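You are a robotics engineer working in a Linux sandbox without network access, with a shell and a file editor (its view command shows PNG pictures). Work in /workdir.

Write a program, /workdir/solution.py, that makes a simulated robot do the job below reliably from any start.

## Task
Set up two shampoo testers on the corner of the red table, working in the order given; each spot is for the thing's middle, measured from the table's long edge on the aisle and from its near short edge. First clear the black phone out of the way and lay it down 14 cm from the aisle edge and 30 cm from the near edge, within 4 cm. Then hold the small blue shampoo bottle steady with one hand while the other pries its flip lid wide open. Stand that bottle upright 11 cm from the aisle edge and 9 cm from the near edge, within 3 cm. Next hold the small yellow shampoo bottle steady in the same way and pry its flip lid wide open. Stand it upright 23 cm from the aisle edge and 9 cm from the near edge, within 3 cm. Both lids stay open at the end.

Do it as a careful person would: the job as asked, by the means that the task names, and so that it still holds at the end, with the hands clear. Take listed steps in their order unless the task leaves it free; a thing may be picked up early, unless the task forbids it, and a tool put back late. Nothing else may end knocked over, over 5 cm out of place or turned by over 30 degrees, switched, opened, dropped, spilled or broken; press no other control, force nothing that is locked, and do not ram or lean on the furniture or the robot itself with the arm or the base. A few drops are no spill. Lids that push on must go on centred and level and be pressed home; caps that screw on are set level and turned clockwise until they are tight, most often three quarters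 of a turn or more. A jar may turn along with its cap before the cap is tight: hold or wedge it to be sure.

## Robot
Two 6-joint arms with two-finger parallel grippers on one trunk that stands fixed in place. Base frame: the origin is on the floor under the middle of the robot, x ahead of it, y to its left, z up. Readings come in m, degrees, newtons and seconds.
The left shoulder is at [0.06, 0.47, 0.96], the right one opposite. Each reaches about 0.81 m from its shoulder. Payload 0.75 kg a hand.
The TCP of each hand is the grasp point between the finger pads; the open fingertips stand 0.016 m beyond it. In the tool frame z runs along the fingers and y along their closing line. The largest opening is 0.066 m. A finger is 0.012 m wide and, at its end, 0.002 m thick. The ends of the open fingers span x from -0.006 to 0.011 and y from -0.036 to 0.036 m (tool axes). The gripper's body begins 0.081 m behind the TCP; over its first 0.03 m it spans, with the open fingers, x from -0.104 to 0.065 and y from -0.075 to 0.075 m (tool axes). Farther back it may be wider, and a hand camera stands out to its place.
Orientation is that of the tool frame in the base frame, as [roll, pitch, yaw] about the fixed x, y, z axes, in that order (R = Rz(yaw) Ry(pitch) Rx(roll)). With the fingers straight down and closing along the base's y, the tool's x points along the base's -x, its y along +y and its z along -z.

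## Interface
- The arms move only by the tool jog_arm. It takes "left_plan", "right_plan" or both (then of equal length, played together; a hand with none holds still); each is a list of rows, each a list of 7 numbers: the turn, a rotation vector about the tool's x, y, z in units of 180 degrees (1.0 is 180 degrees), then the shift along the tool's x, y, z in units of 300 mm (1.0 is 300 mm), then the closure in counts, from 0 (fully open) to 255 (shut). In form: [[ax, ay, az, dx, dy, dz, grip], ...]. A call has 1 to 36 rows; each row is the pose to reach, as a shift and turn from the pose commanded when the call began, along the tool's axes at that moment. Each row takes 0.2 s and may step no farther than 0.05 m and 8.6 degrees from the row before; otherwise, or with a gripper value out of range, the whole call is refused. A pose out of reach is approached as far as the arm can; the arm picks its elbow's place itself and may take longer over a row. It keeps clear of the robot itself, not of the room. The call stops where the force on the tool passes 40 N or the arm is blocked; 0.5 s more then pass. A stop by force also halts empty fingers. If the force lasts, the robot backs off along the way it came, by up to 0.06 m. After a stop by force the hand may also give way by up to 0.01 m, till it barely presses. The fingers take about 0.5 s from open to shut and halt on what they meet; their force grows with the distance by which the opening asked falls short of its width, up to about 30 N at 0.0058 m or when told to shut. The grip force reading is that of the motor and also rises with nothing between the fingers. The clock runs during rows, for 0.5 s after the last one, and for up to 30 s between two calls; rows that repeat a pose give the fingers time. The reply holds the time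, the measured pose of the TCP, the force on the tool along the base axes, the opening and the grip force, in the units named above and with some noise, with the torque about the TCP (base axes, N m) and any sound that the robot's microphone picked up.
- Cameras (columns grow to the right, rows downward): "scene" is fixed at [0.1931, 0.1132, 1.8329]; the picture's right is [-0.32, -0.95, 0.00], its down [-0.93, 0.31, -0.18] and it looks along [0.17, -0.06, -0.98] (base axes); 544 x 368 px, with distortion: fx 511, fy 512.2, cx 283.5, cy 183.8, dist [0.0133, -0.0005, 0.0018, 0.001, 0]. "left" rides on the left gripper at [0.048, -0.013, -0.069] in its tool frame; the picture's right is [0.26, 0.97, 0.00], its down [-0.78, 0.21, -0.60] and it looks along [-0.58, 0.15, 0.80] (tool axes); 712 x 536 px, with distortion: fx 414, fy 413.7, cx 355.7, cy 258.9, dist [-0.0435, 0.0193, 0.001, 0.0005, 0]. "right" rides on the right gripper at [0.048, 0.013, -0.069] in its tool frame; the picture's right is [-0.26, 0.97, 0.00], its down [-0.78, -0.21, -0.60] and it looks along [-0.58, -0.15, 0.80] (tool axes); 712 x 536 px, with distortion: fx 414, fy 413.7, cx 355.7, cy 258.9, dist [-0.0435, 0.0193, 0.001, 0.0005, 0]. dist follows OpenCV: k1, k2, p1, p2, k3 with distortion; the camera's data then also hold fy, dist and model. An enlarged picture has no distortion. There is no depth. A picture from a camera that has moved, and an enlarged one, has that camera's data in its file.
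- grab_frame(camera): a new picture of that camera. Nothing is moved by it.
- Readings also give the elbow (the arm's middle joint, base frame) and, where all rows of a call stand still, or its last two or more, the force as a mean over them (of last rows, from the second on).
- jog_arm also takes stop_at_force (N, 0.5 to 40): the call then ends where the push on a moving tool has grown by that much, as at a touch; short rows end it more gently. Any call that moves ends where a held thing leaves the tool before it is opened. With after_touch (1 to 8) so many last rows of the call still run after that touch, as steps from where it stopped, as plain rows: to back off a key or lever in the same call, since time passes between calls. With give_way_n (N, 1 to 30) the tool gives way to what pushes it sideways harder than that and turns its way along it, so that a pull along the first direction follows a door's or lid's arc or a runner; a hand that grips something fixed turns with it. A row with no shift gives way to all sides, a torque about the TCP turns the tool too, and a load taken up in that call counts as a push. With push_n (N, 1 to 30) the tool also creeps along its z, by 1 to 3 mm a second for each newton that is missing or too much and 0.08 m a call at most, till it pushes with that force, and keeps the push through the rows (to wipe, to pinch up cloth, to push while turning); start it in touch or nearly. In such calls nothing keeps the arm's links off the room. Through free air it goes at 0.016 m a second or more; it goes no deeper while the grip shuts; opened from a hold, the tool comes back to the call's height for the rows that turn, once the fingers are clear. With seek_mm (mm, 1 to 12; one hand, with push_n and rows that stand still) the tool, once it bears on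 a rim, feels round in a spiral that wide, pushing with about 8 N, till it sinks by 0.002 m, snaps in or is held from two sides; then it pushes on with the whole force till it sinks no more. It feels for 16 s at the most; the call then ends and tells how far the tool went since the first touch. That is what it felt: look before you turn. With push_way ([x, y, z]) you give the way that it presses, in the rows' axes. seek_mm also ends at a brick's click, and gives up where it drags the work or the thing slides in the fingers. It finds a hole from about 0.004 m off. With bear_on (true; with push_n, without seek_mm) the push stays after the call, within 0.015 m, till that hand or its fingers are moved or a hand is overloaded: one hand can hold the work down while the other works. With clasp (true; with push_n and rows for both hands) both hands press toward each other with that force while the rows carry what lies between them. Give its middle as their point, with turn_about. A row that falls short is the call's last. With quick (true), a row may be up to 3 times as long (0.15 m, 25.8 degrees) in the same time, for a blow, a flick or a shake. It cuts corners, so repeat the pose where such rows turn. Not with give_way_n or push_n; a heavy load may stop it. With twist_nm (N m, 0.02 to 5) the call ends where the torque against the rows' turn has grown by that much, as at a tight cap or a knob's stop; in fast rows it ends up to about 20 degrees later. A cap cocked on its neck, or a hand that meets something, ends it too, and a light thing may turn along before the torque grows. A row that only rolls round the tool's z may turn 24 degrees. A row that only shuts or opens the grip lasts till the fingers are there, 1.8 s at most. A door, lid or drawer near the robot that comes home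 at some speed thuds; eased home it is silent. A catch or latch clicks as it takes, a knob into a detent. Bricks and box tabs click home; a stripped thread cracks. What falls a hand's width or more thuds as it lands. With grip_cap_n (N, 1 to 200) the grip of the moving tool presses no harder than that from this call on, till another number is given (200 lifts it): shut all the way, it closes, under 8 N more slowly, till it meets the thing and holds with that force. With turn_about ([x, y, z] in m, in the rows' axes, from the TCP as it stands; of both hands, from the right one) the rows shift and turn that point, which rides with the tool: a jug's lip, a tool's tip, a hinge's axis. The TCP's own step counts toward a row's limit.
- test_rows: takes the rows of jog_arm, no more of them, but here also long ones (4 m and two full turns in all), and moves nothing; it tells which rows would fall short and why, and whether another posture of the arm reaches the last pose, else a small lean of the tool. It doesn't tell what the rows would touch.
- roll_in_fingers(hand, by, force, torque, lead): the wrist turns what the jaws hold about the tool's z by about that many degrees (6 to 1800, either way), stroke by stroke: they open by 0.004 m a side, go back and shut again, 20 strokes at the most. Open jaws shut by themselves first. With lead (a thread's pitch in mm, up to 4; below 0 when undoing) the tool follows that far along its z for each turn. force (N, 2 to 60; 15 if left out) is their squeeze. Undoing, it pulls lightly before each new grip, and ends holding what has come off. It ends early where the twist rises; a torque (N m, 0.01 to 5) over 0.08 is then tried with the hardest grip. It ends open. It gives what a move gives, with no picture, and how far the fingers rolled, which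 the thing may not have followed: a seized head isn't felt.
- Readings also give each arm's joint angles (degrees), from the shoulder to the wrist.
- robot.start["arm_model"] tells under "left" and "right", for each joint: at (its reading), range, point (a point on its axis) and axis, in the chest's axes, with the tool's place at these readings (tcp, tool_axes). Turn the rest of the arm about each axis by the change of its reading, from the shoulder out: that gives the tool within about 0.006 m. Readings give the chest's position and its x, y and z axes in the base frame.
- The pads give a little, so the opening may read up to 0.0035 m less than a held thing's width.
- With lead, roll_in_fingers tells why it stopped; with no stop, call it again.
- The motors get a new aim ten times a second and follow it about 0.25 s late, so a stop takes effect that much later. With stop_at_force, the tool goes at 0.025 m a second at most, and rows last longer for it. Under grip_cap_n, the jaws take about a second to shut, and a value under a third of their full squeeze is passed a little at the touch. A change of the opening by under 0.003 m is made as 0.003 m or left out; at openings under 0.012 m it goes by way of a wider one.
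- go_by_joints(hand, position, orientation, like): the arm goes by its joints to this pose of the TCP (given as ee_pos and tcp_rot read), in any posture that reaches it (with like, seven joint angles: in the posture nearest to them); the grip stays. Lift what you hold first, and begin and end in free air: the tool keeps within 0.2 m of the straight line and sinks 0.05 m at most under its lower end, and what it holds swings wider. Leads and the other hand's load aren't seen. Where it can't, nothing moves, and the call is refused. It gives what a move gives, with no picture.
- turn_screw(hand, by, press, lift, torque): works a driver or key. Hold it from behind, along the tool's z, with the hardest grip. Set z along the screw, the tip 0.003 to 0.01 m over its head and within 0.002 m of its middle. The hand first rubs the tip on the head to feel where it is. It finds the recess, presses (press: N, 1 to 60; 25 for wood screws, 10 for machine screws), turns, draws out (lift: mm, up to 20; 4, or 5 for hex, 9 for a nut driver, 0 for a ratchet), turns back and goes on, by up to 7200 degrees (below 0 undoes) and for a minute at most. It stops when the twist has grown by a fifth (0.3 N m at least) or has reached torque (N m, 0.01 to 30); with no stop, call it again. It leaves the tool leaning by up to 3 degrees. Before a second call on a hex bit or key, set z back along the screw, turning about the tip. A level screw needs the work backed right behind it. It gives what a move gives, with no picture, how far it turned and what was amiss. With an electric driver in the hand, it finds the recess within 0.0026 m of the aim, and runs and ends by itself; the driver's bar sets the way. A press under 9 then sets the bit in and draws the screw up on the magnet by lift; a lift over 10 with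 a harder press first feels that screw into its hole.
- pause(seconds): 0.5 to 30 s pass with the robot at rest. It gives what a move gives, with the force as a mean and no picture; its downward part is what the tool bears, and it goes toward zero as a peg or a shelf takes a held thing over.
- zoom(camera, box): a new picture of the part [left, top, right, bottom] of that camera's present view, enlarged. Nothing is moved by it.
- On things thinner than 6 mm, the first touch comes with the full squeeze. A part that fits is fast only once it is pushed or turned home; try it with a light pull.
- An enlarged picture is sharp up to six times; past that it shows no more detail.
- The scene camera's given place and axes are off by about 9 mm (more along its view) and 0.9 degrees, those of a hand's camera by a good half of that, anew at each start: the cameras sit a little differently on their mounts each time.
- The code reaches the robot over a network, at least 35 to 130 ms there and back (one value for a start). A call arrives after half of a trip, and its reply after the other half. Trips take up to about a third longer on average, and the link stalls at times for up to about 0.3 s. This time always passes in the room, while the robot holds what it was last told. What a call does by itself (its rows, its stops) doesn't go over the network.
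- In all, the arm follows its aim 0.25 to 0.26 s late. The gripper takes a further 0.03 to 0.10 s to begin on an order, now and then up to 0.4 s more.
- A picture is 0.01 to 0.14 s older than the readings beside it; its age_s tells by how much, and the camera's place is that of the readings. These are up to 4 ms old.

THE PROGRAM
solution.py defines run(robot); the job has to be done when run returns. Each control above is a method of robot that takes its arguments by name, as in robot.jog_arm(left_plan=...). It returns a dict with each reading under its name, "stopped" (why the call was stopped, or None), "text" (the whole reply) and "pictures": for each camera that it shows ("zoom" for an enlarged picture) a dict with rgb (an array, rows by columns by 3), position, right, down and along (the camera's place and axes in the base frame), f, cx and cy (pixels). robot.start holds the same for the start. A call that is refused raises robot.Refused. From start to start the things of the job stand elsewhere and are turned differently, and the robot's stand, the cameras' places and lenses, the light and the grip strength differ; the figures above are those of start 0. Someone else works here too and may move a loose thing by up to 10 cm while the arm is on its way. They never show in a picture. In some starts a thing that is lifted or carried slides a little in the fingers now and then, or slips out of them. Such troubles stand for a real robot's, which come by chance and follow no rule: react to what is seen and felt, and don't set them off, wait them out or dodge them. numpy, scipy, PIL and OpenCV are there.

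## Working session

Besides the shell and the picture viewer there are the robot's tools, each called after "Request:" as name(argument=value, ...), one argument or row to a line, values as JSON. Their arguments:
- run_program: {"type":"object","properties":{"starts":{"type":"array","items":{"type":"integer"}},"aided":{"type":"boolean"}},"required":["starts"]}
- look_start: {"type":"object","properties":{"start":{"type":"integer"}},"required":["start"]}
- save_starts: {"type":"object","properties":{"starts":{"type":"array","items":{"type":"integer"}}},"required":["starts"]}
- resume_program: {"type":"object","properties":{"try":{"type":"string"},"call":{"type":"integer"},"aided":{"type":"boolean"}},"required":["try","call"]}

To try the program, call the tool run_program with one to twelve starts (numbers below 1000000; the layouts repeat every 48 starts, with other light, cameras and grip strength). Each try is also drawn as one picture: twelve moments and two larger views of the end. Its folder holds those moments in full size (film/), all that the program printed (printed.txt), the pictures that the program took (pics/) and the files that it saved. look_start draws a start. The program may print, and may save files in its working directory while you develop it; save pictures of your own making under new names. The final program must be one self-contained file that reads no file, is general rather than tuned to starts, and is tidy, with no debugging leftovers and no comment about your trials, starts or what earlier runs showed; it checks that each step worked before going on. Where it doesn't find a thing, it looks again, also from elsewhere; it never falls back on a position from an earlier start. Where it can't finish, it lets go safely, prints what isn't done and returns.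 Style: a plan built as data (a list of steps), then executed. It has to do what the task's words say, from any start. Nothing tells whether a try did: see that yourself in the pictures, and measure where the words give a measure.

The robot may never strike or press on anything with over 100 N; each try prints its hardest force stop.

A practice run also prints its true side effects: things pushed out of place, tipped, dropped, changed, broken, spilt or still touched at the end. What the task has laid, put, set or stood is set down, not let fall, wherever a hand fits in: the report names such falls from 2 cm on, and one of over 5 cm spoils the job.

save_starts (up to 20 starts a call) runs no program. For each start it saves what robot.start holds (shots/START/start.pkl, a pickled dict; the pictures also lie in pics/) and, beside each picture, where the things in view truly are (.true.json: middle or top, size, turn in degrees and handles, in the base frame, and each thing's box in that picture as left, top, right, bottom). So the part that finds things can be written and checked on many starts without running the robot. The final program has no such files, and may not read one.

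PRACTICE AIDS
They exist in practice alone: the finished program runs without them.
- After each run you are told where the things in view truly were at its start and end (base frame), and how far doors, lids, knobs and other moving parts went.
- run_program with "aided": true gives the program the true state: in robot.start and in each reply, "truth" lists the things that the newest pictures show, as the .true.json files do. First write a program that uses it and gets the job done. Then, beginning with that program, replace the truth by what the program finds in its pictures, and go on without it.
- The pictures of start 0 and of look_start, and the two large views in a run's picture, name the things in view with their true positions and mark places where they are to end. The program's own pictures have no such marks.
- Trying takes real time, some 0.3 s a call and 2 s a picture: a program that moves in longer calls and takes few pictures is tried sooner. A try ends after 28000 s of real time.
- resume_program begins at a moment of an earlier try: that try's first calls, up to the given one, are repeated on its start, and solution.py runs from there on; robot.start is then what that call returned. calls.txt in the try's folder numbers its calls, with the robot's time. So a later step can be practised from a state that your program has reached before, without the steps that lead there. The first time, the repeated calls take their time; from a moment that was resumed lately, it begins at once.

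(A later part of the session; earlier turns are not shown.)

```bash
cd /workdir && cat src/e_plan.py
```

```text
# ---------------------------------------------------------------- planning

LEAST_GAP = 0.005       # nothing that moves comes closer to anything than this
EASY_GAP = 0.025        # a gap this wide costs nothing
TRAVEL_HEIGHT = 0.24    # over the table, for the lowest point of a hand
OFF_GOAL = 0.055        # a bottle is opened, or put by, at least this far from its spot
GRIP_DEPTH = 0.048      # of the pads under a bottle's lid

# `hold` is the tool's pose in the thing's frame, `back` the way from there to where it waits.
Grip = namedtuple("Grip", "arm hold opening back cost")
Move = namedtuple("Move", "grip flipped entry route cost")
Pry = namedtuple("Pry", "roll flipped entry cost")


def box_surface(box, spacing=0.016):
    points = grid(*(np.linspace(low, high, int((high - low) / spacing) + 2) for low, high in box))
    return points[(points[:, :, None] == np.array(box)).any((1, 2))]


HAND_SURFACE = np.concatenate([box_surface(box) for box in HAND_BOXES])


def hand_points(opening):
    along = np.linspace(0, 1, 9)[:, None, None]
    fingers = [(corners[:4] + along * (corners[4:] - corners[:4])).reshape(-1, 3) for corners in finger_corners(opening)]
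    return np.concatenate([HAND_SURFACE, *fingers, *(finger[-4:] - 0.02 * UP for finger in fingers)])


def thing_boxes(name, lid_angle):
    """A thing as (pose, box, corner radius) in its own frame."""
    if name == "phone":
        return [(np.eye(4), (*np.outer(PHONE[:2] / 2, (-1, 1)), (0, PHONE[2])), PHONE_CORNER)]
    neck = neck_height(name)
    return [(np.eye(4), ((-0.035, 0.035), (-0.02, 0.02), (0, neck - 0.018)), 0.015),
            (np.eye(4), ((-0.025, 0.025), (-0.018, 0.018), (0, neck)), 0.014),
            (lid_pose(name, lid_angle), ((-0.022, 0.022), (-0.019, 0.015), (0, LID_THICKNESS)), 0.01)]


class Obstacles:
    """Boxes with rounded upright edges, given as (pose, box, corner radius)."""

    def __init__(self, boxes):
        self.boxes = [(inverse(pose @ shift(*np.mean(box, 1))), np.ptp(box, axis=1) / 2, radius)
                      for pose, box, radius in boxes]

    def gaps(self, points, poses):
        """For each pose, the least distance from the points carried by it to any box."""
        poses, least = np.array(poses), np.inf
        for to_box, half, radius in self.boxes:
            inner = to_box @ poses
            x, y, z = (abs(inner[:, :3, :3] @ points.T + inner[:, :3, 3:]) - half[:, None]).transpose(1, 0, 2)
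            level = np.hypot(np.maximum(x + radius, 0), np.maximum(y + radius, 0)) - radius
            least = np.minimum(least, np.hypot(np.maximum(level, 0), np.maximum(z, 0)).min(1))
        return least


def crowding(gap, least=LEAST_GAP):
    """The cost of passing something at this distance."""
    return np.inf if gap < least else 3 * (max(0, EASY_GAP - gap) / EASY_GAP) ** 2


def bottle_grip(arm, name, azimuth, pitch, roll, opening):
    """Round the body when coming along the bottle's wide axis, else round the collar."""
    collar = azimuth % 180 != 0
    height = BOTTLES[name].collar / 1000 if collar else neck_height(name) - GRIP_DEPTH
    hold = shift(z=height) @ pointing(azimuth, pitch, roll)
    cost = 0.3 * (opening < FULL_OPENING) + 0.2 * (roll != 0) + 0.8 * collar
    return Grip(arm, hold, opening, -0.09 * hold[:3, 2], cost)


def pry_poses(name, roll):
    """Poses of the shut prying hand in the bottle's frame: where it looks, then three strokes.

    The fingertips come under the tab, lift it on its arc about the hinge, back off,
    and push the lid's underside on over the hinge.
    """
    def tip(y, z, pitch):
        return shift(0, y, neck_height(name) + z) @ pointing(90, pitch, roll) @ shift(*-FINGERTIP)

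    def arc(angle, radius, pitch):
        return tip(HINGE - radius * np.cos(np.radians(angle)), radius * np.sin(np.radians(angle)), pitch)

    look = tip(-0.060, 0.0, 5) @ shift(x=0.035)
    ready = tip(-0.024, -0.004, 5)
    lift = [tip(-0.012, -0.004, 5)] + [arc(angle, 0.026, 5 + angle / 6) for angle in range(5, 70, 10)]
    push = [tip(-0.016, 0.024, 16), tip(-0.016, 0.014, 25), tip(0.020, 0.014, 25), tip(0.039, 0.012, 25)]
    leave = [tip(0.030, 0.024, 25), tip(-0.020, 0.035, 20), look]
    return look, ready, lift, push, leave


class Planner:
    """Searches for moves that the arms can make, in the world as it is now known."""

    def __init__(self, world, name=None):
        self.world, self.name = world, name
        self.arms = world.arms
        table = world.pose("table")
        self.boxes = [(table, box, 0) for box in FURNISHING] + [(np.eye(4), ROBOT_BOARD, 0)]
        for other in THINGS:
            if other != name and other in world.known:
                self.boxes += self.boxes_at(other, world.pose(other))
        self.obstacles = Obstacles(self.boxes)
        self.route_store = {}

    def boxes_at(self, name, pose):
        return [(pose @ inner, box, radius) for inner, box, radius in thing_boxes(name, self.world[name][LID])]

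    def hand_cost(self, arm, path, opening, flipped, obstacles=None):
        """The cost of the closest that the hand or the forearm comes to anything on the path."""
        obstacles, joints = obstacles or self.obstacles, arm.joint_path(path, flipped)
        if joints is None:
            return np.inf
        forearm = np.concatenate([np.linspace(*arm.elbow_and_wrist(angles), 12) for angles in joints])
        return crowding(min(obstacles.gaps(hand_points(opening), path).min(),
                            obstacles.gaps(forearm, [np.eye(4)])[0] - FOREARM_RADIUS))

    def way_in(self, arm, poses, opening, flipped, obstacles=None):
        """The cheapest way down from travel height and on through the poses, as (cost, poses)."""
        if not arm.manages(poses, flipped):
            return np.inf, None
        lowest = apply(poses[0], hand_points(opening))[:, 2].min()
        rise = max(0, self.world.pose("table")[2, 3] + TRAVEL_HEIGHT - lowest)
        home = (arm.shoulder - poses[0][:3, 3]) * [1, 1, 0]
        best = np.inf, None
        for draw in (0.0, 0.05, 0.10):
            way = [shift(*rise * UP + draw * home / np.linalg.norm(home)) @ poses[0], *poses]
            cost = draw + self.hand_cost(arm, way[:1] + line(way, 0.02), opening, flipped, obstacles)
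            if cost < best[0]:
                best = cost, way
            if cost == draw:
                break
        return best

    def entry(self, grip, place, flipped):
        frame = self.world.frame(place)
        poses = [frame @ shift(*grip.back) @ grip.hold, frame @ grip.hold]
        return self.way_in(grip.arm, poses, grip.opening, flipped)

    def along(self, route, stride=0.02, swivel=15):
        """The thing's poses along a list of places."""
        poses = [self.world.frame(route[0])]
        for a, b in itertools.pairwise(np.array(route)):
            count = int(max(1, np.ceil(np.linalg.norm(b[:2] - a[:2]) / stride), np.ceil(abs(b[2] - a[2]) / swivel)))
            poses += [self.world.frame(a + (b - a) * t) for t in np.arange(1, count + 1) / count]
        return poses

    def routes(self, start, target):
        """The few best ways for the thing alone, straight or by one corner, as (cost, places)."""
        key = (*start, *target)
        if key not in self.route_store:
            lid = lid_pose(self.name, self.world[self.name][LID]) if self.name in BOTTLES else None
            shapes = [points for _, points in PARTS[self.name]]
            if lid is None:
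                points = np.r_[shapes[0], box_surface(((-0.037, 0.037), (-0.065, 0.065), (0.004, 0.005)))]
            else:
                points = np.concatenate([shape[:24:2] for shape in shapes[:-2]] + [apply(lid, shapes[-2][::2])])
            first, last = self.obstacles.gaps(points, [self.world.frame(start), self.world.frame(target)])
            least, found = min(LEAST_GAP, first - 0.001), []
            swivel = wrap(target[2] - start[2])
            corners = [self.world.point(spot) for spot in grid(np.arange(0.08, 0.32, 0.05), np.arange(0.08, 0.32, 0.05))]
            for yaw in (swivel, swivel - 360 * np.sign(swivel))[:1 + (abs(swivel) > 90)] if last >= LEAST_GAP else ():
                end = (*target[:2], start[2] + yaw)
                options = [[start, end]] + [[start, (*corner, start[2] + share * yaw), end]
                                            for corner in corners for share in (0, 1)]
                lengths = [np.linalg.norm(np.diff(np.array(route)[:, :2], axis=0), axis=1).sum() for route in options]
                kept = []
                for n in np.argsort(lengths, kind="stable"):
                    gaps = self.obstacles.gaps(points, self.along(options[n]))
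                    if gaps.min() >= least:
                        tight = np.mean([crowding(gap, least) for gap in np.sort(gaps)[:4]])
                        kept.append((3 * lengths[n] + abs(yaw) / 360 + 0.1 * len(options[n]) + tight, options[n]))
                    if len(kept) == 12:
                        break
                found += sorted(kept, key=lambda route: route[0])[:4]
            self.route_store[key] = sorted(found, key=lambda route: route[0])
        return self.route_store[key]

    def best_move(self, grips, targets, start=None, flipped=None):
        """The cheapest way to take the thing to one of the (cost, place) targets, or None.

        With `flipped` given, the hand already holds the thing in that posture of the wrist.
        """
        start = tuple(self.world.place(self.name) if start is None else start)
        holds = []
        for grip in grips:
            for posture in (False, True) if flipped is None else (flipped,):
                cost, entry = self.entry(grip, start, posture) if flipped is None else (0, None)
                if cost < np.inf:
                    holds.append((cost + grip.cost, grip, posture, entry))
        best = Move(None, None, None, None, np.inf)
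        pairs = sorted(itertools.product(holds, targets), key=lambda pair: pair[0][0] + pair[1][0])
        for (cost, grip, posture, entry), (worth, target) in pairs:
            cost += worth
            if cost + 0.5 >= best.cost:
                break
            cost += self.entry(grip, target, posture)[0]
            for length, route in self.routes(start, tuple(target)) if cost < best.cost else ():
                if cost + length < best.cost:
                    path = [pose @ grip.hold for pose in self.along(route)]
                    total = cost + length + self.hand_cost(grip.arm, path, min(grip.opening, 0.05), posture)
                    if total < best.cost:
                        best = Move(grip, posture, entry, route, total)
        return best if best.grip else None

    def presses(self):
        """Ways to rest both fingertips on the phone, at its middle or some way along it."""
        yaw, tips = self.world[self.name][YAW], shift(-0.0088, 0, -FINGERTIP[2])
        options = itertools.product(self.arms.values(), range(0, 101, 20), (41, 48, 56, 65, 78), (0, -0.02, 0.02, -0.042, 0.042))
        return [Grip(arm, shift(0, along, PHONE[2]) @ pointing(azimuth * arm.senses[0] - yaw, pitch) @ tips, 0.046, 0.04 * UP,
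                     (78 - pitch) / 100 + 30 * abs(along) + 0.5 * (arm.side == "left"))
                for arm, azimuth, pitch, along in options]

    def grasps(self):
        """Ways to take a bottle; an open lid leaves room only along the wide axis, from the side."""
        if self.world[self.name][LID]:
            ways = grid((0, 180), (15, 25), (0,), (FULL_OPENING, 0.054))
        else:
            ways = np.r_[grid((0, 180), (15, 25, 40, 55, 70, 82, 90), (0,), (FULL_OPENING, 0.054)),
                         grid((0, 180), (70, 82, 90), (180,), (FULL_OPENING, 0.054)),
                         grid((90, 270), (15, 25, 40), (0,), (FULL_OPENING,))]
        return [bottle_grip(arm, self.name, *way) for arm in self.arms.values() for way in ways]

    def holds(self):
        """The left hand's grips from the side that leave the tab facing the right hand."""
        return [bottle_grip(self.arms["left"], self.name, 0, pitch, 0, opening)
                for pitch in (15, 20) for opening in (FULL_OPENING, 0.054)]

    def best_pry(self, pose, holder):
        """The cheapest way for the right hand to pry at a bottle that the left holds so, or None."""
        obstacles = Obstacles(self.boxes + [(holder, box, 0) for box in HAND_BOXES])
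        options = []
        for roll, flipped in itertools.product((-90, 90), (False, True)):
            look, ready, lift, push, leave = pry_poses(self.name, roll)
            strokes = [pose @ stroke for stroke in (look, ready, lift[-1], *push[1:], *leave)]
            cost, entry = self.way_in(self.arms["right"], strokes, 0.02, flipped, obstacles)
            options.append(Pry(roll, flipped, entry and entry[:2], cost))
        best = min(options, key=lambda pry: pry.cost)
        return best if best.entry else None

    def goal_places(self, spot, yaws):
        """Targets at the spot and, at a cost, a little beside it."""
        offsets = [(0, np.zeros(2))] + [(0.8, 0.011 * heading(angle)[:2]) for angle in range(0, 360, 90)]
        return [(cost, (*self.world.point(spot) + offset, yaw)) for cost, offset in offsets for yaw in yaws]

    def work_places(self, goal):
        """Places off the goal where both hands have room to open the bottle, as (cost, place)."""
        hold, places = self.holds()[0], []
        for *spot, yaw in grid(np.arange(0.06, 0.23, 0.04), np.arange(0.15, 0.34, 0.035), (-75, -60, -45, -30)):
            place = (*self.world.point(spot), yaw)
            frame = self.world.frame(place)
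            distance = np.linalg.norm(np.subtract(spot, goal))
            cost = min(self.entry(hold, place, flipped)[0] for flipped in (False, True)) if distance > OFF_GOAL else np.inf
            pry = self.best_pry(frame, frame @ hold.hold) if cost < np.inf else None
            if pry:
                places.append((cost + 1.5 * pry.cost + 2 * distance, place))
        return sorted(places)[:16]

    def spare_places(self, cost_of):
        """Places all over the free top but off the thing's goal, priced by a function of the place."""
        goal = next(step.spot for step in PLAN if step.thing == self.name)
        places = [(*self.world.point(spot), yaw) for *spot, yaw
                  in grid(np.arange(0.06, 0.32, 0.05), np.arange(0.08, 0.34, 0.05), range(-180, 180, 45))
                  if np.linalg.norm(np.subtract(spot, goal)) > OFF_GOAL]
        return sorted((cost_of(place), place) for place in places)[:80]
```

```bash
cd /workdir && cat src/f_job.py; cat dev/debug.py
```

```text
# ---------------------------------------------------------------- the job

WIDE_OPEN = 130         # of the lid's 150 degrees
LIFT = 0.014            # the soft arm raises a bottle by about two thirds of this
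PRESS = 0.010           # aimed below the phone's face, for about 7 N
PARKING = {"left": shift(0.28, 0.56, 1.06) @ pointing(0, 88), "right": shift(0.30, -0.44, 1.06) @ pointing(0, 88)}
# Azimuth, pitch and roll from which the right hand's camera looks at the table; mirrored for the left.
OUTLOOKS = ((50, 80, 0), (90, 55, 0), (25, 55, -70), (70, 70, 60), (30, 65, 0), (60, 45, 0))


class Job:
    def __init__(self, robot):
        link = Link(robot)
        self.arms = {side: Arm(link, side) for side in ("left", "right")}
        self.world = World(link, self.arms)
        self.ways_out = {}          # for each lowered hand: its first way back, in the tool's axes
        self.held = None            # the bottle in a hand, as (name, grip)
        self.fetched = set()        # bottles that were brought nearer with another grip
        self.calibrated = False

    # -- getting about

    def travel(self, arm, pose, flipped=False):
        """From one pose at travel height to another, over the top if the direct way is tight."""
        start, end = arm.joints(), arm.joints_for(pose, flipped)
        if abs(end - start).max() < 3:
            return
        between = [arm.true_pose(start + (end - start) * t) for t in np.linspace(0, 1, 16)]
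        if Planner(self.world).obstacles.gaps(hand_points(FULL_OPENING), between).min() < EASY_GAP:
            raised = arm.joints_for(PARKING[arm.side], False)[1:3]
            arm.swing(np.r_[start[0], raised, start[3:]])
            arm.swing(np.r_[end[0], raised, end[3:]])
        arm.swing(end)

    def descend(self, arm, entry, flipped, way_out):
        self.travel(arm, entry[0], flipped)
        self.check_table()
        self.ways_out[arm.side] = np.zeros(3)
        arm.settle(entry[1], stride=0.035)
        return entry[1][:3, :3].T @ way_out

    def withdraw(self, arm):
        """Backs a lowered, empty hand away and raises it to travel height."""
        if arm.side not in self.ways_out:
            return
        back = self.ways_out[arm.side]
        if back.any():
            arm.move(arm.pose() @ shift(*back), stride=0.018)
            self.ways_out[arm.side] = np.zeros(3)
        pose = arm.pose()
        _, way = Planner(self.world).way_in(arm, [pose], arm.read("grip_width"), arm.flipped())
        del self.ways_out[arm.side]
        lowest = apply(pose, hand_points(FULL_OPENING))[:, 2].min()
        arm.move(way[0] if way else shift(z=max(0, TABLE_HEIGHT + TRAVEL_HEIGHT - lowest)) @ pose, stride=0.035)

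    def park(self, arm):
        self.withdraw(arm)
        self.travel(arm, PARKING[arm.side])
        arm.fingers(FULL_OPENING)

    def clear_hands(self):
        """Sets down what is held, lets go and parks both hands."""
        for arm in sorted(self.arms.values(), key=lambda arm: bool(self.held) and arm is self.held[1].arm):
            if self.held and arm is self.held[1].arm:
                self.let_go()
            self.park(arm)

    # -- looking

    def outlooks(self, arm):
        """Takes the hand to one pose after another from which its camera sees the table."""
        target = apply(self.world.pose("table"), [0.16, 0.18, 0.04]) if self.world.known else np.array([0.42, 0, 0.79])
        sense, sight = arm.senses[0], arm.mount[:3, :3] @ [0, -0.18, 1]
        for azimuth, pitch, roll in OUTLOOKS:
            attitude = pointing(sense * azimuth, pitch, sense * roll)
            poses = [shift(*target - apply(attitude, arm.mount[:3, 3] + distance * sight)) @ attitude
                     for distance in np.arange(0.3, 0.5, 0.02)]
            usable = [(pose, flipped) for pose in poses for flipped in (False, True) if arm.manages([pose], flipped)
                      and apply(pose, hand_points(FULL_OPENING))[:, 2].min() > TABLE_HEIGHT + TRAVEL_HEIGHT]
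            if usable:
                self.travel(arm, *usable[0])
                yield self.world.picture(arm.side)

    def views_from_afar(self):
        world = self.world
        yield world.overview() if world.known else world.picture("scene")
        for arm in self.arms.values():
            yield from self.outlooks(arm)
            self.park(arm)

    def find(self, names):
        """Searches for things with the scene camera, then from the hands."""
        for view in self.views_from_afar():
            names = [name for name in names if not self.world.search(view, name)]
            self.world.learn(view)
            if not names:
                return self.clear_hands()
        raise Trouble("cannot find the " + " and the ".join(CALLED[name] for name in names))

    def survey(self):
        """With the hands parked, brings every thing's place up to date."""
        world = self.world
        self.clear_hands()
        if "table" not in world.known:
            self.find(["table"])
        lost = [name for name in THINGS if name not in world.known]
        if len(lost) < len(THINGS):
            found = world.learn(world.overview())
            lost = [name for name in THINGS if (found.get(name) or 0) < SURE]
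        if lost:
            self.find(lost)
        for name in BOTTLES:
            view = world.close_up(name)
            world.read_lid(view, name)
            world.learn(view)
        if not self.calibrated:
            for arm in self.arms.values():
                self.calibrate(arm)
            world.learn(world.overview())
            self.calibrated = True
        for name in THINGS:
            world.expect(name, RESTING)

    def calibrate(self, arm):
        good = 0
        for view in self.outlooks(arm):
            found = self.world.learn(view, guesses=10)
            good += sum((share or 0) >= SEEN for share in found.values()) >= 3
            if good == 3:
                break
        self.park(arm)
        if good < 2:
            raise Trouble(f"the {arm.side} hand's camera does not make out the table")

    def check_table(self):
        """Raises Trouble if the scene camera shows that something has been moved."""
        view = self.world.overview()
        found = self.world.learn(view)
        for name in THINGS:
            if self.world.has_moved(view, name, found[name]):
                raise Trouble(f"the {CALLED[name]} has been moved")
        return found

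    def confirm(self, name, arm):
        """Looks closely at a thing that the hand is about to touch; raises Trouble unless it is there."""
        world, before = self.world, self.world.place(name)
        from_above = max(self.check_table()[name] or 0, world.learn(world.close_up(name))[name] or 0)
        view = world.picture(arm.side)
        from_hand = world.learn(view)[name] or 0
        moved = from_above < SURE and world.has_moved(view, name, max(from_above, from_hand))
        if moved or max(from_above, from_hand) < SEEN or shifted(world.place(name), before):
            raise Trouble(f"the {CALLED[name]} is not as it was")

    # -- handling

    def reach_for(self, name, move):
        """Brings the hand to its grip on the thing, looking again on the way."""
        grip, arm, world = move.grip, move.grip.arm, self.world
        way_out = self.descend(arm, move.entry, move.flipped, world.frame(move.route[0])[:3, :3] @ grip.back)
        self.confirm(name, arm)
        frame = world.frame(world.place(name))
        arm.fingers(grip.opening)
        self.ways_out[arm.side] = way_out
        arm.move(frame @ shift(*0.6 * grip.back) @ grip.hold, frame @ shift(*0.15 * grip.back) @ grip.hold, stride=0.015, free=True)
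        arm.settle(frame @ shift(*(0.15 if name == "phone" else 0) * grip.back) @ grip.hold, stride=0.008)
        self.check_table()

    def lead(self, name, grip, route, height):
        """Takes the thing along the route, the hand aimed higher by `height`."""
        world = self.world
        here = world.place(name)
        start = (*here[:2], route[0][2] + wrap(here[2] - route[0][2]))
        path = [shift(z=height) @ pose @ grip.hold for pose in Planner(world, name).along([start, *route[1:]], 0.011, 5)]
        world.expect(name, HANDLED)
        grip.arm.move(path[0], stride=0.006)
        try:
            grip.arm.follow(path)
        finally:
            world.expect(name, HANDLED, place_of(grip.arm.pose() @ inverse(grip.hold)))

    def has_hold(self):
        return 0.027 < self.held[1].arm.read("grip_width") < 0.054

    def check_hold(self):
        if not self.has_hold():
            raise Trouble(f"the {CALLED[self.held[0]]} is not between the fingers")

    def check_hang(self):
        """Looks how the carried bottle hangs, and allows for it if it has slid in the fingers."""
        (name, grip), world = self.held, self.world
        thought = grip.arm.pose() @ inverse(grip.hold)
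        world.expect(name, CARRIED)
        world.assume(name, thought)
        shares = [world.learn(view)[name] or 0 for view in (world.close_up(name), world.picture(grip.arm.side))]
        slide = inverse(thought) @ world.pose(name)
        if max(shares) >= SEEN and (np.linalg.norm(slide[:2, 3]) > 0.008 or np.linalg.norm(turn_of(slide)[:2]) > 4):
            self.held = name, grip._replace(hold=inverse(world.pose(name)) @ grip.arm.pose())

    def carry(self, name, move):
        """Takes the bottle, unless it is held, and stands it at the route's end; keeps hold."""
        grip, arm, world = move.grip, move.grip.arm, self.world
        if not self.held:
            self.reach_for(name, move)
            self.held = name, grip
            arm.fingers(0)
        self.check_hold()
        self.lead(name, grip, move.route, LIFT)
        self.check_hold()
        self.check_hang()
        arm.move(shift(z=-0.002) @ world.frame(move.route[-1]) @ self.held[1].hold, stride=0.004)
        world.expect(name, HELD, wrap(move.route[-1]))

    def let_go(self):
        """Lowers the held bottle onto the table, opens the fingers and withdraws."""
        (name, grip), world = self.held, self.world
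        arm = grip.arm
        above = (arm.pose() @ inverse(grip.hold))[2, 3] - world.pose("table")[2, 3]
        if above > 0.002 and self.has_hold():
            arm.move(shift(z=-above - 0.002) @ arm.pose(), stride=0.004)
        arm.fingers(min(arm.read("grip_width") + 0.01, grip.opening))
        arm.fingers(grip.opening)
        self.held = None
        world.expect(name, HANDLED, world.place(name))
        self.withdraw(arm)

    def relocate(self, name, move):
        self.carry(name, move)
        self.survey()

    def make_room(self, name, spot):
        """Puts the bottle that most hinders this thing's way to the spot somewhere else."""
        world = self.world
        way = np.linspace(world.place(name)[:2], world.point(spot), 8)

        def room(place):
            return np.linalg.norm(way - place[:2], axis=1).min()

        for other in sorted(BOTTLES, key=lambda other: room(world.place(other))):
            if other != name and world[other][LID] < WIDE_OPEN:
                planner = Planner(world, other)
                places = planner.spare_places(lambda place: 30 * max(0, 0.17 - room(place)) + abs(wrap(place[2] + 60)) / 200)
                here = world.place(other)
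                move = planner.best_move(planner.grasps(), [(cost, place) for cost, place in places
                                                            if np.linalg.norm(place[:2] - here[:2]) > 0.04])
                if move:
                    return self.relocate(other, move)
        raise Trouble(f"there is no clear way for the {CALLED[name]}")

    # -- the steps; each gets somewhat nearer to its end, and is called until that is reached

    def slide(self, name, spot):
        """The phone is wider than the fingers open, so they press on its face and slide it."""
        planner, yaw = Planner(self.world, name), self.world[name][YAW]
        move = planner.best_move(planner.presses(), [(cost + abs(place[2] - yaw) / 100, place) for cost, place
                                                     in planner.goal_places(spot, yaw + np.arange(-75, 76, 25))])
        if not move:
            return self.make_room(name, spot)
        self.reach_for(name, move)
        self.lead(name, move.grip, move.route, -PRESS)
        self.survey()

    def open(self, name, spot):
        """Brings the bottle into the left hand where there is room, and pries with the right."""
        planner, start = Planner(self.world, name), self.world.place(name)
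        places = planner.work_places(spot)
        if not places:
            return self.make_room(name, spot)
        direct, ideal = planner.best_move(planner.holds(), places), places[0][1]
        content = direct and (direct.cost < 2 or name in self.fetched)
        fetch = None if content else planner.best_move(planner.grasps(), places)
        if direct and (not fetch or direct.cost < fetch.cost + 1):
            self.carry(name, direct)
            return self.pry(name)
        self.fetched.add(name)
        if not fetch and np.linalg.norm(start[:2] - ideal[:2]) > 0.06:
            fetch = planner.best_move(planner.grasps(), planner.spare_places(
                lambda place: 10 * np.linalg.norm(np.subtract(place, ideal)[:2]) + abs(wrap(place[2] - ideal[2])) / 200))
        return self.relocate(name, fetch) if fetch else self.make_room(name, spot)

    def pry(self, name):
        world, arm, holder = self.world, self.arms["right"], self.held[1].arm
        pry = Planner(world, name).best_pry(world.pose(name), holder.pose())
        if not pry:
            raise Trouble(f"the right hand has no room at the {CALLED[name]}")
        look, ready, lift, push, leave = pry_poses(name, pry.roll)
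        planned = world.place(name)
        way_out = self.descend(arm, pry.entry, pry.flipped, 0.03 * (UP - world.pose(name)[:3, 1]))
        for deeper in (0, 0.0015, 0.003):
            self.confirm(name, arm)
            if shifted(world.place(name), planned):
                raise Trouble(f"the {CALLED[name]} has shifted in the fingers")
            bottle = world.pose(name)
            arm.fingers(0)
            self.ways_out[arm.side] = way_out
            if world[name][LID] < 50:
                arm.settle(bottle @ ready, stride=0.012)
                arm.move(*(bottle @ shift(y=deeper) @ pose for pose in lift), stride=0.0025)
            arm.move(*(bottle @ shift(y=deeper, z=-deeper) @ pose for pose in push), stride=0.004)
            arm.move(*(bottle @ pose for pose in leave), stride=0.015)
            self.ways_out[arm.side] = np.zeros(3)
            arm.fingers(FULL_OPENING)
            self.check_hold()
            world.expect(name, HELD)
            world.read_lid(world.close_up(name), name)
            if world[name][LID] >= WIDE_OPEN:
                return self.park(arm)
        raise Trouble(f"the lid of the {CALLED[name]} does not come open")

    def stand(self, name, spot):
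        planner = Planner(self.world, name)
        if self.held:
            grip = self.held[1]
            move = planner.best_move([grip], planner.goal_places(spot, range(-100, -10, 10)), flipped=grip.arm.flipped())
            return self.relocate(name, move) if move else self.survey()
        move = planner.best_move(planner.grasps(), planner.goal_places(spot, range(-180, 180, 20)))
        return self.relocate(name, move) if move else self.make_room(name, spot)

    def done(self, step):
        world = self.world
        if step.thing not in world.known:
            return False
        if step.action == "open":
            return world[step.thing][LID] >= WIDE_OPEN
        in_hand = self.held and self.held[0] == step.thing
        return not in_hand and np.linalg.norm(world.place(step.thing)[:2] - world.point(step.spot)) < 0.7 * step.tolerance

    def undone(self):
        return [step for step in PLAN if not self.done(step)]


def run(robot):
    job, tries = Job(robot), Counter()
    step, in_doubt = PLAN[0], True
    while tries[step] < MOST_TRIES:
        try:
            if in_doubt:
                job.survey()
                in_doubt = False
            undone = job.undone()
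            if not undone:
                break
            step = undone[0]
            getattr(job, step.action)(step.thing, step.spot)
        except Trouble as trouble:
            print(f"While trying to {step.words}: {trouble}.")
            in_doubt = True
        tries[step] += 1
    try:
        job.clear_hands()
    except Trouble as trouble:
        print(f"While clearing the hands: {trouble}.")
    undone = "; ".join(step.words for step in job.undone())
    print(f"Not done: {undone}." if undone else "All steps are done.")


# ================================================================ development logging
import pickle, sys, traceback
np.set_printoptions(precision=1, suppress=True, linewidth=200)
LOG = []
STATE = {"n": 0, "truth": {}}
def log(*a):
    LOG.append(f"[{STATE['n']}] " + " ".join(str(x) for x in a))
    open("log.txt", "w").write("\n".join(LOG) + "\n")
def _truth(T):
    for t in T or []:
        n = t["name"]
        if n == "shampoo bottle": STATE["truth"]["blue" if t["size"][2] > .175 else "yellow"] = t
        elif n == "black phone": STATE["truth"]["phone"] = t
        elif n.startswith("red table"): STATE["truth"]["table"] = t
        elif n.endswith("lid"): STATE["truth"][n.split()[0] + " lid"] = t
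_call = Link.call
def call(self, control, **k):
    STATE["n"] += 1
    o = _call(self, control, **k)
    _truth(o.get("truth"))
    if o.get("stopped") or "out of reach" in o["text"] or "sound" in o["text"].lower():
        log("  REPLY", control, [x for x in o["text"].split("\n") if not x.startswith(("left", "right_", "right joints", "chest", "clock"))])
    if control in ("grab_frame", "zoom"): STATE["pic"] = o["pictures"]["zoom" if control == "zoom" else k["camera"]]
    if control == "jog_arm" and VERBOSE:
        s = "left" if "left_plan" in k else "right"; r = self.readings
        log("    jog", s, len(k[s + "_plan"]), r[s + "_ee_pos"], r[s + "_contact_force"], r[s + "_grip_width"])
    return o
Link.call = call
VERBOSE = False
_View = View.__init__
def vinit(self, camera, picture):
    _View(self, camera, picture); self.raw = picture; self.n = STATE["n"]
View.__init__ = vinit
def errs(w):
    T, out = STATE["truth"], ""
    c = np.array(T["table"]["top"][:2]) - [.29, .17] if "table" in T else None
    for n in THINGS:
        if n not in w.known: continue
        p = (inverse(w.pose("table")) @ w.pose(n) @ shift(z=0 if n == "phone" else neck_height(n) / 2))[:2, 3]
        out += f" {n[0]}({p[0]*1000:.0f},{p[1]*1000:.0f},{wrap(w[n][2]):.0f}" + (f",L{w[n][LID]:.0f}" if w[n][LID] else "") + ")"
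        if c is not None and n in T:
            e = (p - (np.array(T[n]["centre"][:2]) - c)) * 1000; a = w[n][2] - w["table"][2] - T[n]["yaw"]
            out += f"e[{e[0]:.0f},{e[1]:.0f},{wrap(2 * a) / 2 if n == 'phone' else wrap(a):.0f}" + (f",t{T[n]['tilt']}" if T[n]["tilt"] else "") + (f",l{T[n+' lid']['now']:.0f}" if T.get(n + " lid", {}).get("now", 0) > 1 else "") + "]"
    return out
_learn = World.learn
def learn(self, view, *a, **k):
    before = dict(values=self.values.copy(), covariance=self.covariance.copy(), known=list(self.known), votes=dict(self.front_votes))
    pickle.dump(dict(pic=view.raw, camera=view.camera, before=before, truth=dict(STATE["truth"]), closure={s: a.closure for s, a in self.arms.items()},
                     readings={k: v for k, v in self.link.readings.items() if k not in ("pictures", "truth", "text")}), open(f"v{view.n:03d}_{view.camera}.pkl", "wb"))
    found = _learn(self, view, *a, **k)
    im = (255 * (view.raw["rgb"][:, :, ::-1] / 255.) ** .7).astype(np.uint8).copy()
    o = view.outline(self.parts(view, self.values, self.known, self.robot_parts(view)))
    for u in o.pixels: cv2.circle(im, tuple(np.round(u * 8).astype(int)), 7, (0, 255, 0), -1, cv2.LINE_AA, 3)
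    cv2.imwrite(f"v{view.n:03d}_{view.camera}.jpg", im)
    log("  look", view.camera, " ".join(f"{n[0]}{v:.2f}" if v is not None else f"{n[0]}-" for n, v in found.items()), errs(self), "tab", "%.2f %.2f" % tuple(self.front_votes[n] for n in BOTTLES))
    return found
World.learn = learn
_lid = World.read_lid
def read_lid(self, v, name):
    _lid(self, v, name)
    true = STATE["truth"].get(name + " lid", {}).get("now", 0)
    if abs(self[name][LID] - true) > 10: cv2.imwrite(f"lid{v.n:03d}_{v.camera}.jpg", v.raw["rgb"][:, :, ::-1])
    if self[name][LID] or true > 1: log("  lid", name, self[name][LID], true)
World.read_lid = read_lid
_hang = Job.check_hang
def check_hang(self):
    name, g = self.held; thought = g.arm.pose() @ inverse(g.hold); _hang(self); s = inverse(thought) @ self.world.pose(name); t = STATE["truth"].get(name)
    log("  hang", s[:3, 3] * 1000, turn_of(s), "CORRECTED" if self.held[1] is not g else "", "h", round((thought[2, 3] - self.world.pose("table")[2, 3]) * 1000), "true", t and (round((t["centre"][2] - .75 - neck_height(name) / 2) * 1000), t["tilt"]))
Job.check_hang = check_hang
def _wrap(cls, name, say):
    f = getattr(cls, name)
    def g(self, *a, **k):
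        if name not in ("confirm", "check_table"): log(name, say(self, *a), "t", self.world.link.readings["clock"])
        try: return f(self, *a, **k)
        except Trouble as t:
            log("TROUBLE in", name, t); raise
    setattr(cls, name, g)
def desc(self, name, m):
    W = self.world; z = (W.frame(m.route[0]) @ m.grip.hold)[:3, 2]; c = W["table"][:2]
    return f"{name} {m.grip.arm.side}{'F' if m.flipped else ''} az{np.degrees(np.arctan2(z[1], z[0])):.0f} p{np.degrees(np.arcsin(-z[2])):.0f} o{m.grip.opening*1000:.0f} " + ">".join(f"({(p[0]-c[0])*100:.0f},{(p[1]-c[1])*100:.0f},{p[2]:.0f})" for p in m.route) + f" c{m.cost:.1f}"
for _n in ("slide", "open", "stand", "pry", "make_room", "find"): _wrap(Job, _n, lambda s, *a: a[0])
for _n in ("carry", "reach_for"): _wrap(Job, _n, desc)
for _n in ("confirm",): _wrap(Job, _n, lambda s, *a: a[0])
_wrap(Job, "check_table", lambda s: "")
_wrap(Job, "survey", lambda s: "")
_wrap(Job, "check_hold", lambda s: (s.held[1].arm.read("grip_width"), s.held[1].arm.read("grasp_force")))
_follow = Arm.follow
LAG = []
def follow(self, path, free=False):
    a = self.joints(); trim = self.trim.copy()
    _follow(self, path, free)
    LAG.append(dict(side=self.side, free=free, start=a, path=np.array([self.joints_for(p, self.flipped()) for p in path]), end=self.joints(), trim=trim, n=STATE["n"], closure=self.closure))
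    pickle.dump(LAG, open("lag.pkl", "wb"))
Arm.follow = follow
_run = run
def run(robot):
    _truth(robot.start.get("truth")); pickle.dump(dict(robot.start), open("start.pkl", "wb"))
    try: _run(robot)
    except Exception: log(traceback.format_exc()); raise
```

```bash
cd /workdir && cat dev/t_rand.py; cat dev/test_plan.py; wc /tmp/r0 /tmp/r1; grep -n -E '!!!|UNFINISHED' /tmp/r0 /tmp/r1 | head -40; head -30 /tmp/r0
```

```text
from test_plan import *
from scipy.spatial import cKDTree
def foot(n,p):
    q=np.r_[PARTS[n][0][1],box_surface(((-.037,.037),(-.065,.065),(0,.001)),.01)] if n=='phone' else oval(.035,.02,0,2.6)
    return apply(shift(*p[:2])@turn(z=p[2]),q)[:,:2]
for seed in eval(sys.argv[1]):
    rng=np.random.default_rng(seed); s=seed%48; T=start_truth(s); n=THINGS[rng.integers(3)]; c=T['table'][:2]
    for k in range(200):
        p=T[n]+np.r_[rng.uniform(.04,.1)*heading(rng.uniform(0,360))[:2],rng.uniform(-20,20)]; F=foot(n,p)-c
        if F.min()<.012 or F[:,1].max()>.375 or F[:,0].max()>.45 or ((F[:,0]>.285)&(F[:,1]>.315)).any(): continue
        if min(cKDTree(foot(m,T[m])-c).query(F)[0].min() for m in THINGS if m!=n)>.015: break
    T[n]=p; print(seed,n,((p[:2]-c)*100).round(),dry(s,T),flush=True)
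import sys,pickle,time,json,glob; sys.path.insert(0,'/workdir/dev')
from shape import start_truth
exec(''.join(open(f).read() for f in sorted(glob.glob('/workdir/src/[a-f]_*.py'))))
np.set_printoptions(precision=2,suppress=True,linewidth=170)
class R: pass
def desc(W,name,m):
    T=W.frame(m.route[0])@m.grip.hold; z=T[:3,2]; c=W['table'][:2]
    return f"{name[0]}:{m.grip.arm.side[0]}{'F' if m.flipped else ''} p{np.degrees(np.arcsin(-z[2])):.0f} o{m.grip.opening*1000:.0f} n{len(m.route)-2} ->{(m.route[-1][0]-c[0])*100:.0f},{(m.route[-1][1]-c[1])*100:.0f},{wrap(m.route[-1][2]):.0f} c{m.cost:.1f}"
class Dry(Job):
    log=''
    def survey(s): s.held=None
    def reach_for(s,name,m): s.log+=' | '+desc(s.world,name,m)
    def lead(s,name,grip,route,h): s.world.expect(name,RESTING,route[-1])
    def carry(s,name,m): s.log+=' | '+desc(s.world,name,m); s.held=name,m.grip; s.world.expect(name,RESTING,wrap(m.route[-1])); m.grip.arm.flipped=lambda: m.flipped
    def pry(s,name):
        p=Planner(s.world,name).best_pry(s.world.pose(name),s.world.pose(name)@s.held[1].hold); s.log+=f" PRY {p.roll}{'F' if p.flipped else ''} {p.cost:.1f}" if p else ' NOPRY'; s.world.values[s.world.index[name][LID]]=150
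def dry(s,T=None):
    r=R(); r.start=pickle.load(open(f'/workdir/shots/{s}/start.pkl','rb')); J=Dry(r); W=J.world; T=T or start_truth(s); t=time.time()
    for n in('table',*THINGS): W.expect(n,RESTING,T[n]); W.known.append(n)
    for k in range(14):
        step=next((x for x in PLAN if not J.done(x)),None)
        if step is None: break
        try: getattr(J,step.action)(step.thing,step.spot)
        except Trouble as e: J.log+=f' !!! {e}'; break
    return f"{s} {time.time()-t:.0f}s{J.log}"+(' UNFINISHED' if step else '')
if __name__=='__main__':
    for s in eval(sys.argv[1]): print(dry(s),flush=True)
   48  2658 12488 /tmp/r0
   48  2609 12257 /tmp/r1
   96  5267 24745 total
100 yellow [12. 23.] 4 29s | p:r p65 o46 n0 ->30,14,98 c0.8 | b:l p15 o54 n0 ->6,29,-75 c1.3 PRY -90 0.0 | y:r p40 o54 n0 ->26,23,-90 c2.0 | b:l p15 o66 n0 ->9,11,-80 c0.8 | y:l p40 o66 n0 ->14,26,-75 c0.7 | y:l p15 o66 n0 ->14,26,-75 c0.3 PRY -90 0.0 | y:l p15 o66 n0 ->9,23,-100 c0.4
102 blue [ 8. 16.] 6 20s | p:r p48 o46 n0 ->30,14,-60 c1.9 | b:l p15 o66 n0 ->14,15,-60 c0.6 PRY -90 0.0 | b:l p15 o66 n0 ->9,11,-90 c0.5 | y:l p90 o66 n0 ->6,29,-60 c1.1 | y:lF p15 o66 n0 ->6,29,-60 c0.3 PRY -90 0.0 | y:lF p15 o66 n0 ->9,23,-90 c0.5
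104 yellow [25. 22.] 8 26s | p:r p56 o46 n1 ->30,14,128 c1.6 | b:l p20 o66 n0 ->10,22,-75 c1.2 PRY -90 0.2 | b:l p20 o66 n0 ->9,11,-80 c0.5 | y:lF p15 o66 n0 ->14,26,-75 c0.8 PRY -90 0.0 | y:lF p15 o66 n0 ->9,23,-100 c0.4
106 blue [16. 31.] 10 28s | p:r p65 o46 n0 ->30,14,-132 c0.8 | b:l p40 o66 n0 ->10,22,-75 c0.8 | b:l p15 o66 n0 ->14,15,-75 c0.6 PRY -90 0.0 | b:l p15 o66 n0 ->9,11,-100 c0.5 | y:lF p20 o66 n1 ->14,26,-75 c1.1 PRY -90 0.2 | y:lF p20 o66 n0 ->9,23,-100 c0.4
108 phone [26. 17.] 12 24s | p:r p78 o46 n0 ->30,14,-137 c0.6 | b:r p15 o54 n0 ->10,18,-75 c1.0 | b:lF p15 o66 n0 ->14,15,-60 c0.5 PRY -90 0.0 | b:lF p15 o66 n0 ->9,11,-90 c0.5 | y:lF p20 o66 n0 ->14,26,-75 c1.8 PRY -90 0.2 | y:lF p20 o66 n0 ->9,23,-100 c0.4
110 blue [ 7. 22.] 14 19s | y:l p70 o66 n0 ->6,33,-45 c1.0 | p:l p56 o46 n1 ->30,14,-94 c1.5 | b:l p90 o66 n0 ->6,18,-45 c2.1 | b:lF p15 o66 n0 ->6,18,-45 c6.2 PRY -90 0.0 | b:lF p15 o66 n0 ->9,11,-40 c1.9 | y:lF p15 o66 n0 ->6,29,-60 c0.5 PRY -90 0.0 | y:lF p15 o66 n0 ->9,23,-90 c0.5
112 phone [15. 11.] 16 21s | p:r p65 o46 n0 ->30,14,68 c0.8 | b:l p20 o54 n0 ->6,26,-75 c1.6 PRY -90 0.2 | b:l p20 o54 n0 ->9,11,-70 c1.0 | y:l p40 o66 n0 ->14,26,-75 c0.5 | y:l p15 o66 n0 ->14,26,-75 c0.3 PRY -90 0.0 | y:l p15 o66 n0 ->9,23,-100 c0.4
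114 phone [17. 19.] 18 16s | p:r p41 o46 n0 ->30,14,-107 c1.0 | b:l p15 o66 n0 ->10,18,-75 c0.6 PRY -90 0.0 | b:l p15 o66 n0 ->9,11,-90 c0.5 | y:l p40 o66 n0 ->10,29,-60 c0.8 | y:lF p15 o66 n0 ->10,29,-60 c0.3 PRY -90 0.0 | y:lF p15 o66 n0 ->9,23,-100 c0.5
116 phone [18. 10.] 20 16s | p:r p56 o46 n0 ->30,14,-19 c0.8 | b:l p20 o54 n0 ->14,18,-75 c2.0 PRY -90 0.2 | b:l p20 o54 n0 ->9,11,-80 c0.8 | y:l p90 o66 n0 ->10,29,-60 c1.3 | y:lF p15 o66 n0 ->10,29,-60 c0.3 PRY -90 0.0 | y:lF p15 o66 n0 ->9,23,-100 c0.5
118 blue [13. 28.] 22 25s | p:r p65 o46 n0 ->30,14,70 c0.9 | b:l p20 o66 n0 ->10,18,-75 c0.7 PRY -90 0.2 | b:l p20 o66 n0 ->9,11,-100 c0.5 | y:l p70 o66 n1 ->14,32,-75 c1.4 | y:l p20 o66 n0 ->14,26,-75 c0.5 PRY -90 0.2 | y:l p20 o66 n0 ->9,23,-100 c0.4
120 phone [17. 13.] 24 20s | p:r p56 o46 n0 ->30,14,-53 c0.9 | b:l p15 o66 n0 ->10,18,-75 c0.7 PRY -90 0.0 | b:l p15 o66 n0 ->9,11,-90 c0.5 | y:lF p15 o66 n0 ->14,26,-75 c0.8 PRY -90 0.0 | y:lF p15 o66 n0 ->9,23,-100 c0.4
122 yellow [20. 31.] 26 19s | p:r p65 o46 n0 ->30,14,-143 c0.6 | b:l p15 o66 n0 ->6,18,-75 c0.7 PRY -90 0.0 | b:l p15 o66 n0 ->9,11,-80 c0.5 | y:l p82 o66 n0 ->14,29,-75 c1.0 | y:l p20 o66 n0 ->14,26,-75 c0.4 PRY -90 0.2 | y:l p20 o66 n0 ->9,23,-100 c0.4
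124 yellow [26. 27.] 28 18s | p:r p56 o46 n0 ->30,14,-91 c0.9 | b:l p15 o66 n0 ->10,18,-75 c0.6 PRY -90 0.0 | b:l p15 o66 n0 ->9,11,-100 c0.5 | y:l p82 o66 n0 ->10,29,-60 c1.2 | y:lF p15 o66 n0 ->10,29,-60 c0.3 PRY -90 0.0 | y:lF p15 o66 n0 ->9,23,-100 c0.5
126 phone [22. 12.] 30 39s | p:r p65 o46 n0 ->30,14,97 c0.6 | b:l p15 o66 n0 ->6,18,-75 c0.7 PRY -90 0.0 | b:l p15 o66 n1 ->9,11,-70 c2.3 | y:l p82 o66 n0 ->14,26,-75 c0.7 | y:l p15 o66 n0 ->14,26,-75 c0.3 PRY -90 0.0 | y:l p15 o66 n0 ->9,23,-100 c0.4
128 yellow [22. 32.] 32 52s | p:r p65 o46 n0 ->30,14,77 c0.9 | b:l p15 o66 n0 ->10,18,-75 c0.6 PRY -90 0.0 | b:l p15 o66 n0 ->9,11,-90 c0.5 | y:l p40 o66 n0 ->14,29,-75 c0.8 | y:l p20 o66 n0 ->14,26,-75 c0.4 PRY -90 0.2 | y:l p20 o66 n0 ->9,23,-100 c0.4
130 yellow [23. 31.] 34 59s | p:r p65 o46 n0 ->30,14,91 c0.7 | b:r p40 o66 n0 ->10,18,-75 c1.1 | b:lF p15 o66 n0 ->14,15,-60 c0.5 PRY -90 0.0 | b:lF p15 o66 n0 ->9,11,-90 c0.5 | y:l p55 o66 n0 ->14,26,-75 c0.9 | y:l p15 o66 n0 ->14,26,-75 c0.3 PRY -90 0.0 | y:l p15 o66 n0 ->9,23,-100 c0.4
132 yellow [23. 19.] 36 22s | p:r p56 o46 n1 ->30,13,-57 c2.7 | b:lF p15 o66 n0 ->14,15,-60 c0.5 PRY -90 0.0 | b:lF p15 o66 n0 ->9,11,-90 c0.5 | y:lF p20 o66 n0 ->10,29,-60 c1.0 PRY -90 0.2 | y:lF p20 o66 n0 ->9,23,-100 c0.5
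134 yellow [14. 27.] 38 33s | p:r p41 o46 n0 ->30,14,130 c1.6 | b:l p40 o66 n0 ->6,18,-45 c1.6 | b:lF p15 o66 n0 ->6,18,-45 c0.4 PRY -90 0.0 | b:lF p15 o66 n0 ->9,11,-50 c0.5 | y:l p70 o66 n0 ->6,29,-60 c0.8 | y:lF p15 o66 n0 ->6,29,-60 c0.3 PRY -90 0.0 | y:lF p15 o66 n0 ->9,23,-90 c0.5
136 yellow [26. 32.] 40 21s | p:r p56 o46 n0 ->30,14,75 c0.9 | b:l p15 o66 n0 ->10,18,-75 c0.7 PRY -90 0.0 | b:l p15 o66 n0 ->9,11,-100 c0.5 | y:l p82 o66 n0 ->14,26,-75 c1.7 | y:l p15 o66 n0 ->14,26,-75 c0.3 PRY -90 0.0 | y:l p15 o66 n0 ->9,23,-100 c0.4
138 blue [ 5. 24.] 42 29s | p:r p56 o46 n0 ->30,14,109 c1.1 | b:lF p15 o66 n0 ->10,18,-75 c0.6 PRY -90 0.0 | b:lF p15 o66 n0 ->9,11,-90 c0.5 | y:l p70 o66 n0 ->10,29,-60 c1.2 | y:lF p15 o66 n0 ->10,29,-60 c0.3 PRY -90 0.0 | y:lF p15 o66 n0 ->9,23,-100 c0.5
140 blue [ 7. 27.] 44 37s | p:r p65 o46 n0 ->30,14,-2 c0.8 | b:l p15 o66 n0 ->10,18,-75 c0.6 PRY -90 0.0 | b:l p15 o66 n0 ->9,11,-90 c0.5 | y:l p40 o66 n0 ->14,29,-75 c0.7 | y:l p20 o66 n0 ->14,26,-75 c0.4 PRY -90 0.2 | y:l p20 o66 n0 ->9,23,-100 c0.4
142 phone [10. 10.] 46 20s | p:r p48 o46 n0 ->30,14,78 c1.1 | b:l p15 o66 n0 ->10,18,-75 c0.7 PRY -90 0.0 | b:l p15 o66 n0 ->9,11,-90 c0.5 | y:lF p15 o66 n0 ->16,28,0 c2.1 | y:lF p15 o66 n0 ->14,26,-75 c0.6 PRY -90 0.0 | y:lF p15 o66 n0 ->9,23,-100 c0.4
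144 phone [13. 18.] 0 24s | p:r p56 o46 n0 ->30,14,-145 c1.0 | b:l p15 o66 n0 ->10,22,-75 c0.8 PRY -90 0.0 | b:l p15 o66 n0 ->9,11,-80 c0.5 | y:l p40 o66 n0 ->14,26,-75 c0.7 | y:l p15 o66 n0 ->14,26,-75 c0.3 PRY -90 0.0 | y:l p15 o66 n0 ->9,23,-100 c0.4
146 yellow [29. 21.] 2 30s | p:r p48 o46 n0 ->30,14,-86 c1.5 | b:l p20 o66 n0 ->14,18,-75 c0.7 PRY -90 0.2 | b:l p20 o66 n0 ->9,11,-80 c0.5 | y:l p15 o66 n0 ->6,29,-45 c2.3 | y:lF p15 o66 n0 ->10,29,-75 c0.5 PRY -90 0.0 | y:lF p15 o66 n0 ->9,23,-100 c0.5
148 phone [23.  9.] 4 25s | p:r p65 o46 n0 ->30,14,112 c0.6 | b:l p15 o66 n0 ->6,18,-75 c0.6 PRY -90 0.0 | b:l p15 o66 n0 ->9,11,-80 c0.5 | y:l p40 o66 n0 ->14,26,-75 c0.6 | y:l p15 o66 n0 ->14,26,-75 c0.3 PRY -90 0.0 | y:l p15 o66 n0 ->9,23,-100 c0.4
150 blue [ 7. 14.] 6 15s | p:r p48 o46 n0 ->30,14,-85 c2.4 | b:l p15 o66 n0 ->14,15,-60 c0.6 PRY -90 0.0 | b:l p15 o66 n0 ->9,11,-90 c0.5 | y:l p90 o66 n0 ->6,29,-60 c1.1 | y:lF p15 o66 n0 ->6,29,-60 c0.3 PRY -90 0.0 | y:lF p15 o66 n0 ->9,23,-90 c0.5
152 yellow [27. 21.] 8 63s | p:r p56 o46 n1 ->30,13,128 c3.0 | b:l p20 o66 n0 ->10,22,-75 c1.2 PRY -90 0.2 | b:l p20 o66 n0 ->9,11,-80 c0.5 | y:lF p15 o66 n0 ->14,26,-75 c0.9 PRY -90 0.0 | y:lF p15 o66 n0 ->9,23,-100 c0.4
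154 phone [23. 17.] 10 21s | p:r p65 o46 n0 ->30,14,-131 c0.6 | b:l p20 o66 n0 ->10,18,-75 c0.7 PRY -90 0.2 | b:l p20 o66 n0 ->9,11,-100 c0.5 | y:lF p20 o66 n1 ->14,26,-75 c1.1 PRY -90 0.2 | y:lF p20 o66 n0 ->9,23,-100 c0.4
156 yellow [24. 23.] 12 27s | p:r p65 o46 n1 ->30,14,-131 c1.2 | b:l p20 o66 n0 ->10,18,-75 c0.9 PRY -90 0.2 | b:l p20 o66 n0 ->9,11,-90 c0.5 | y:l p15 o66 n0 ->10,29,-60 c2.1 | y:lF p15 o66 n0 ->14,26,-75 c0.5 PRY -90 0.0 | y:lF p15 o66 n0 ->9,23,-100 c0.4
158 blue [15. 33.] 14 57s | b:l p25 o54 n0 ->6,28,-90 c1.3 | y:l p40 o66 n0 ->11,33,-135 c1.8 | p:l p65 o46 n0 ->30,14,-94 c2.8 | b:l p40 o66 n0 ->6,18,-45 c3.1 | b:lF p15 o66 n0 ->6,18,-45 c0.4 PRY -90 0.0 | b:lF p15 o66 n0 ->9,11,-50 c0.5 | y:l p40 o66 n0 ->6,29,-60 c0.7 | y:lF p15 o66 n0 ->6,29,-60 c0.3 PRY -90 0.0 | y:lF p15 o66 n0 ->9,23,-90 c0.5
```

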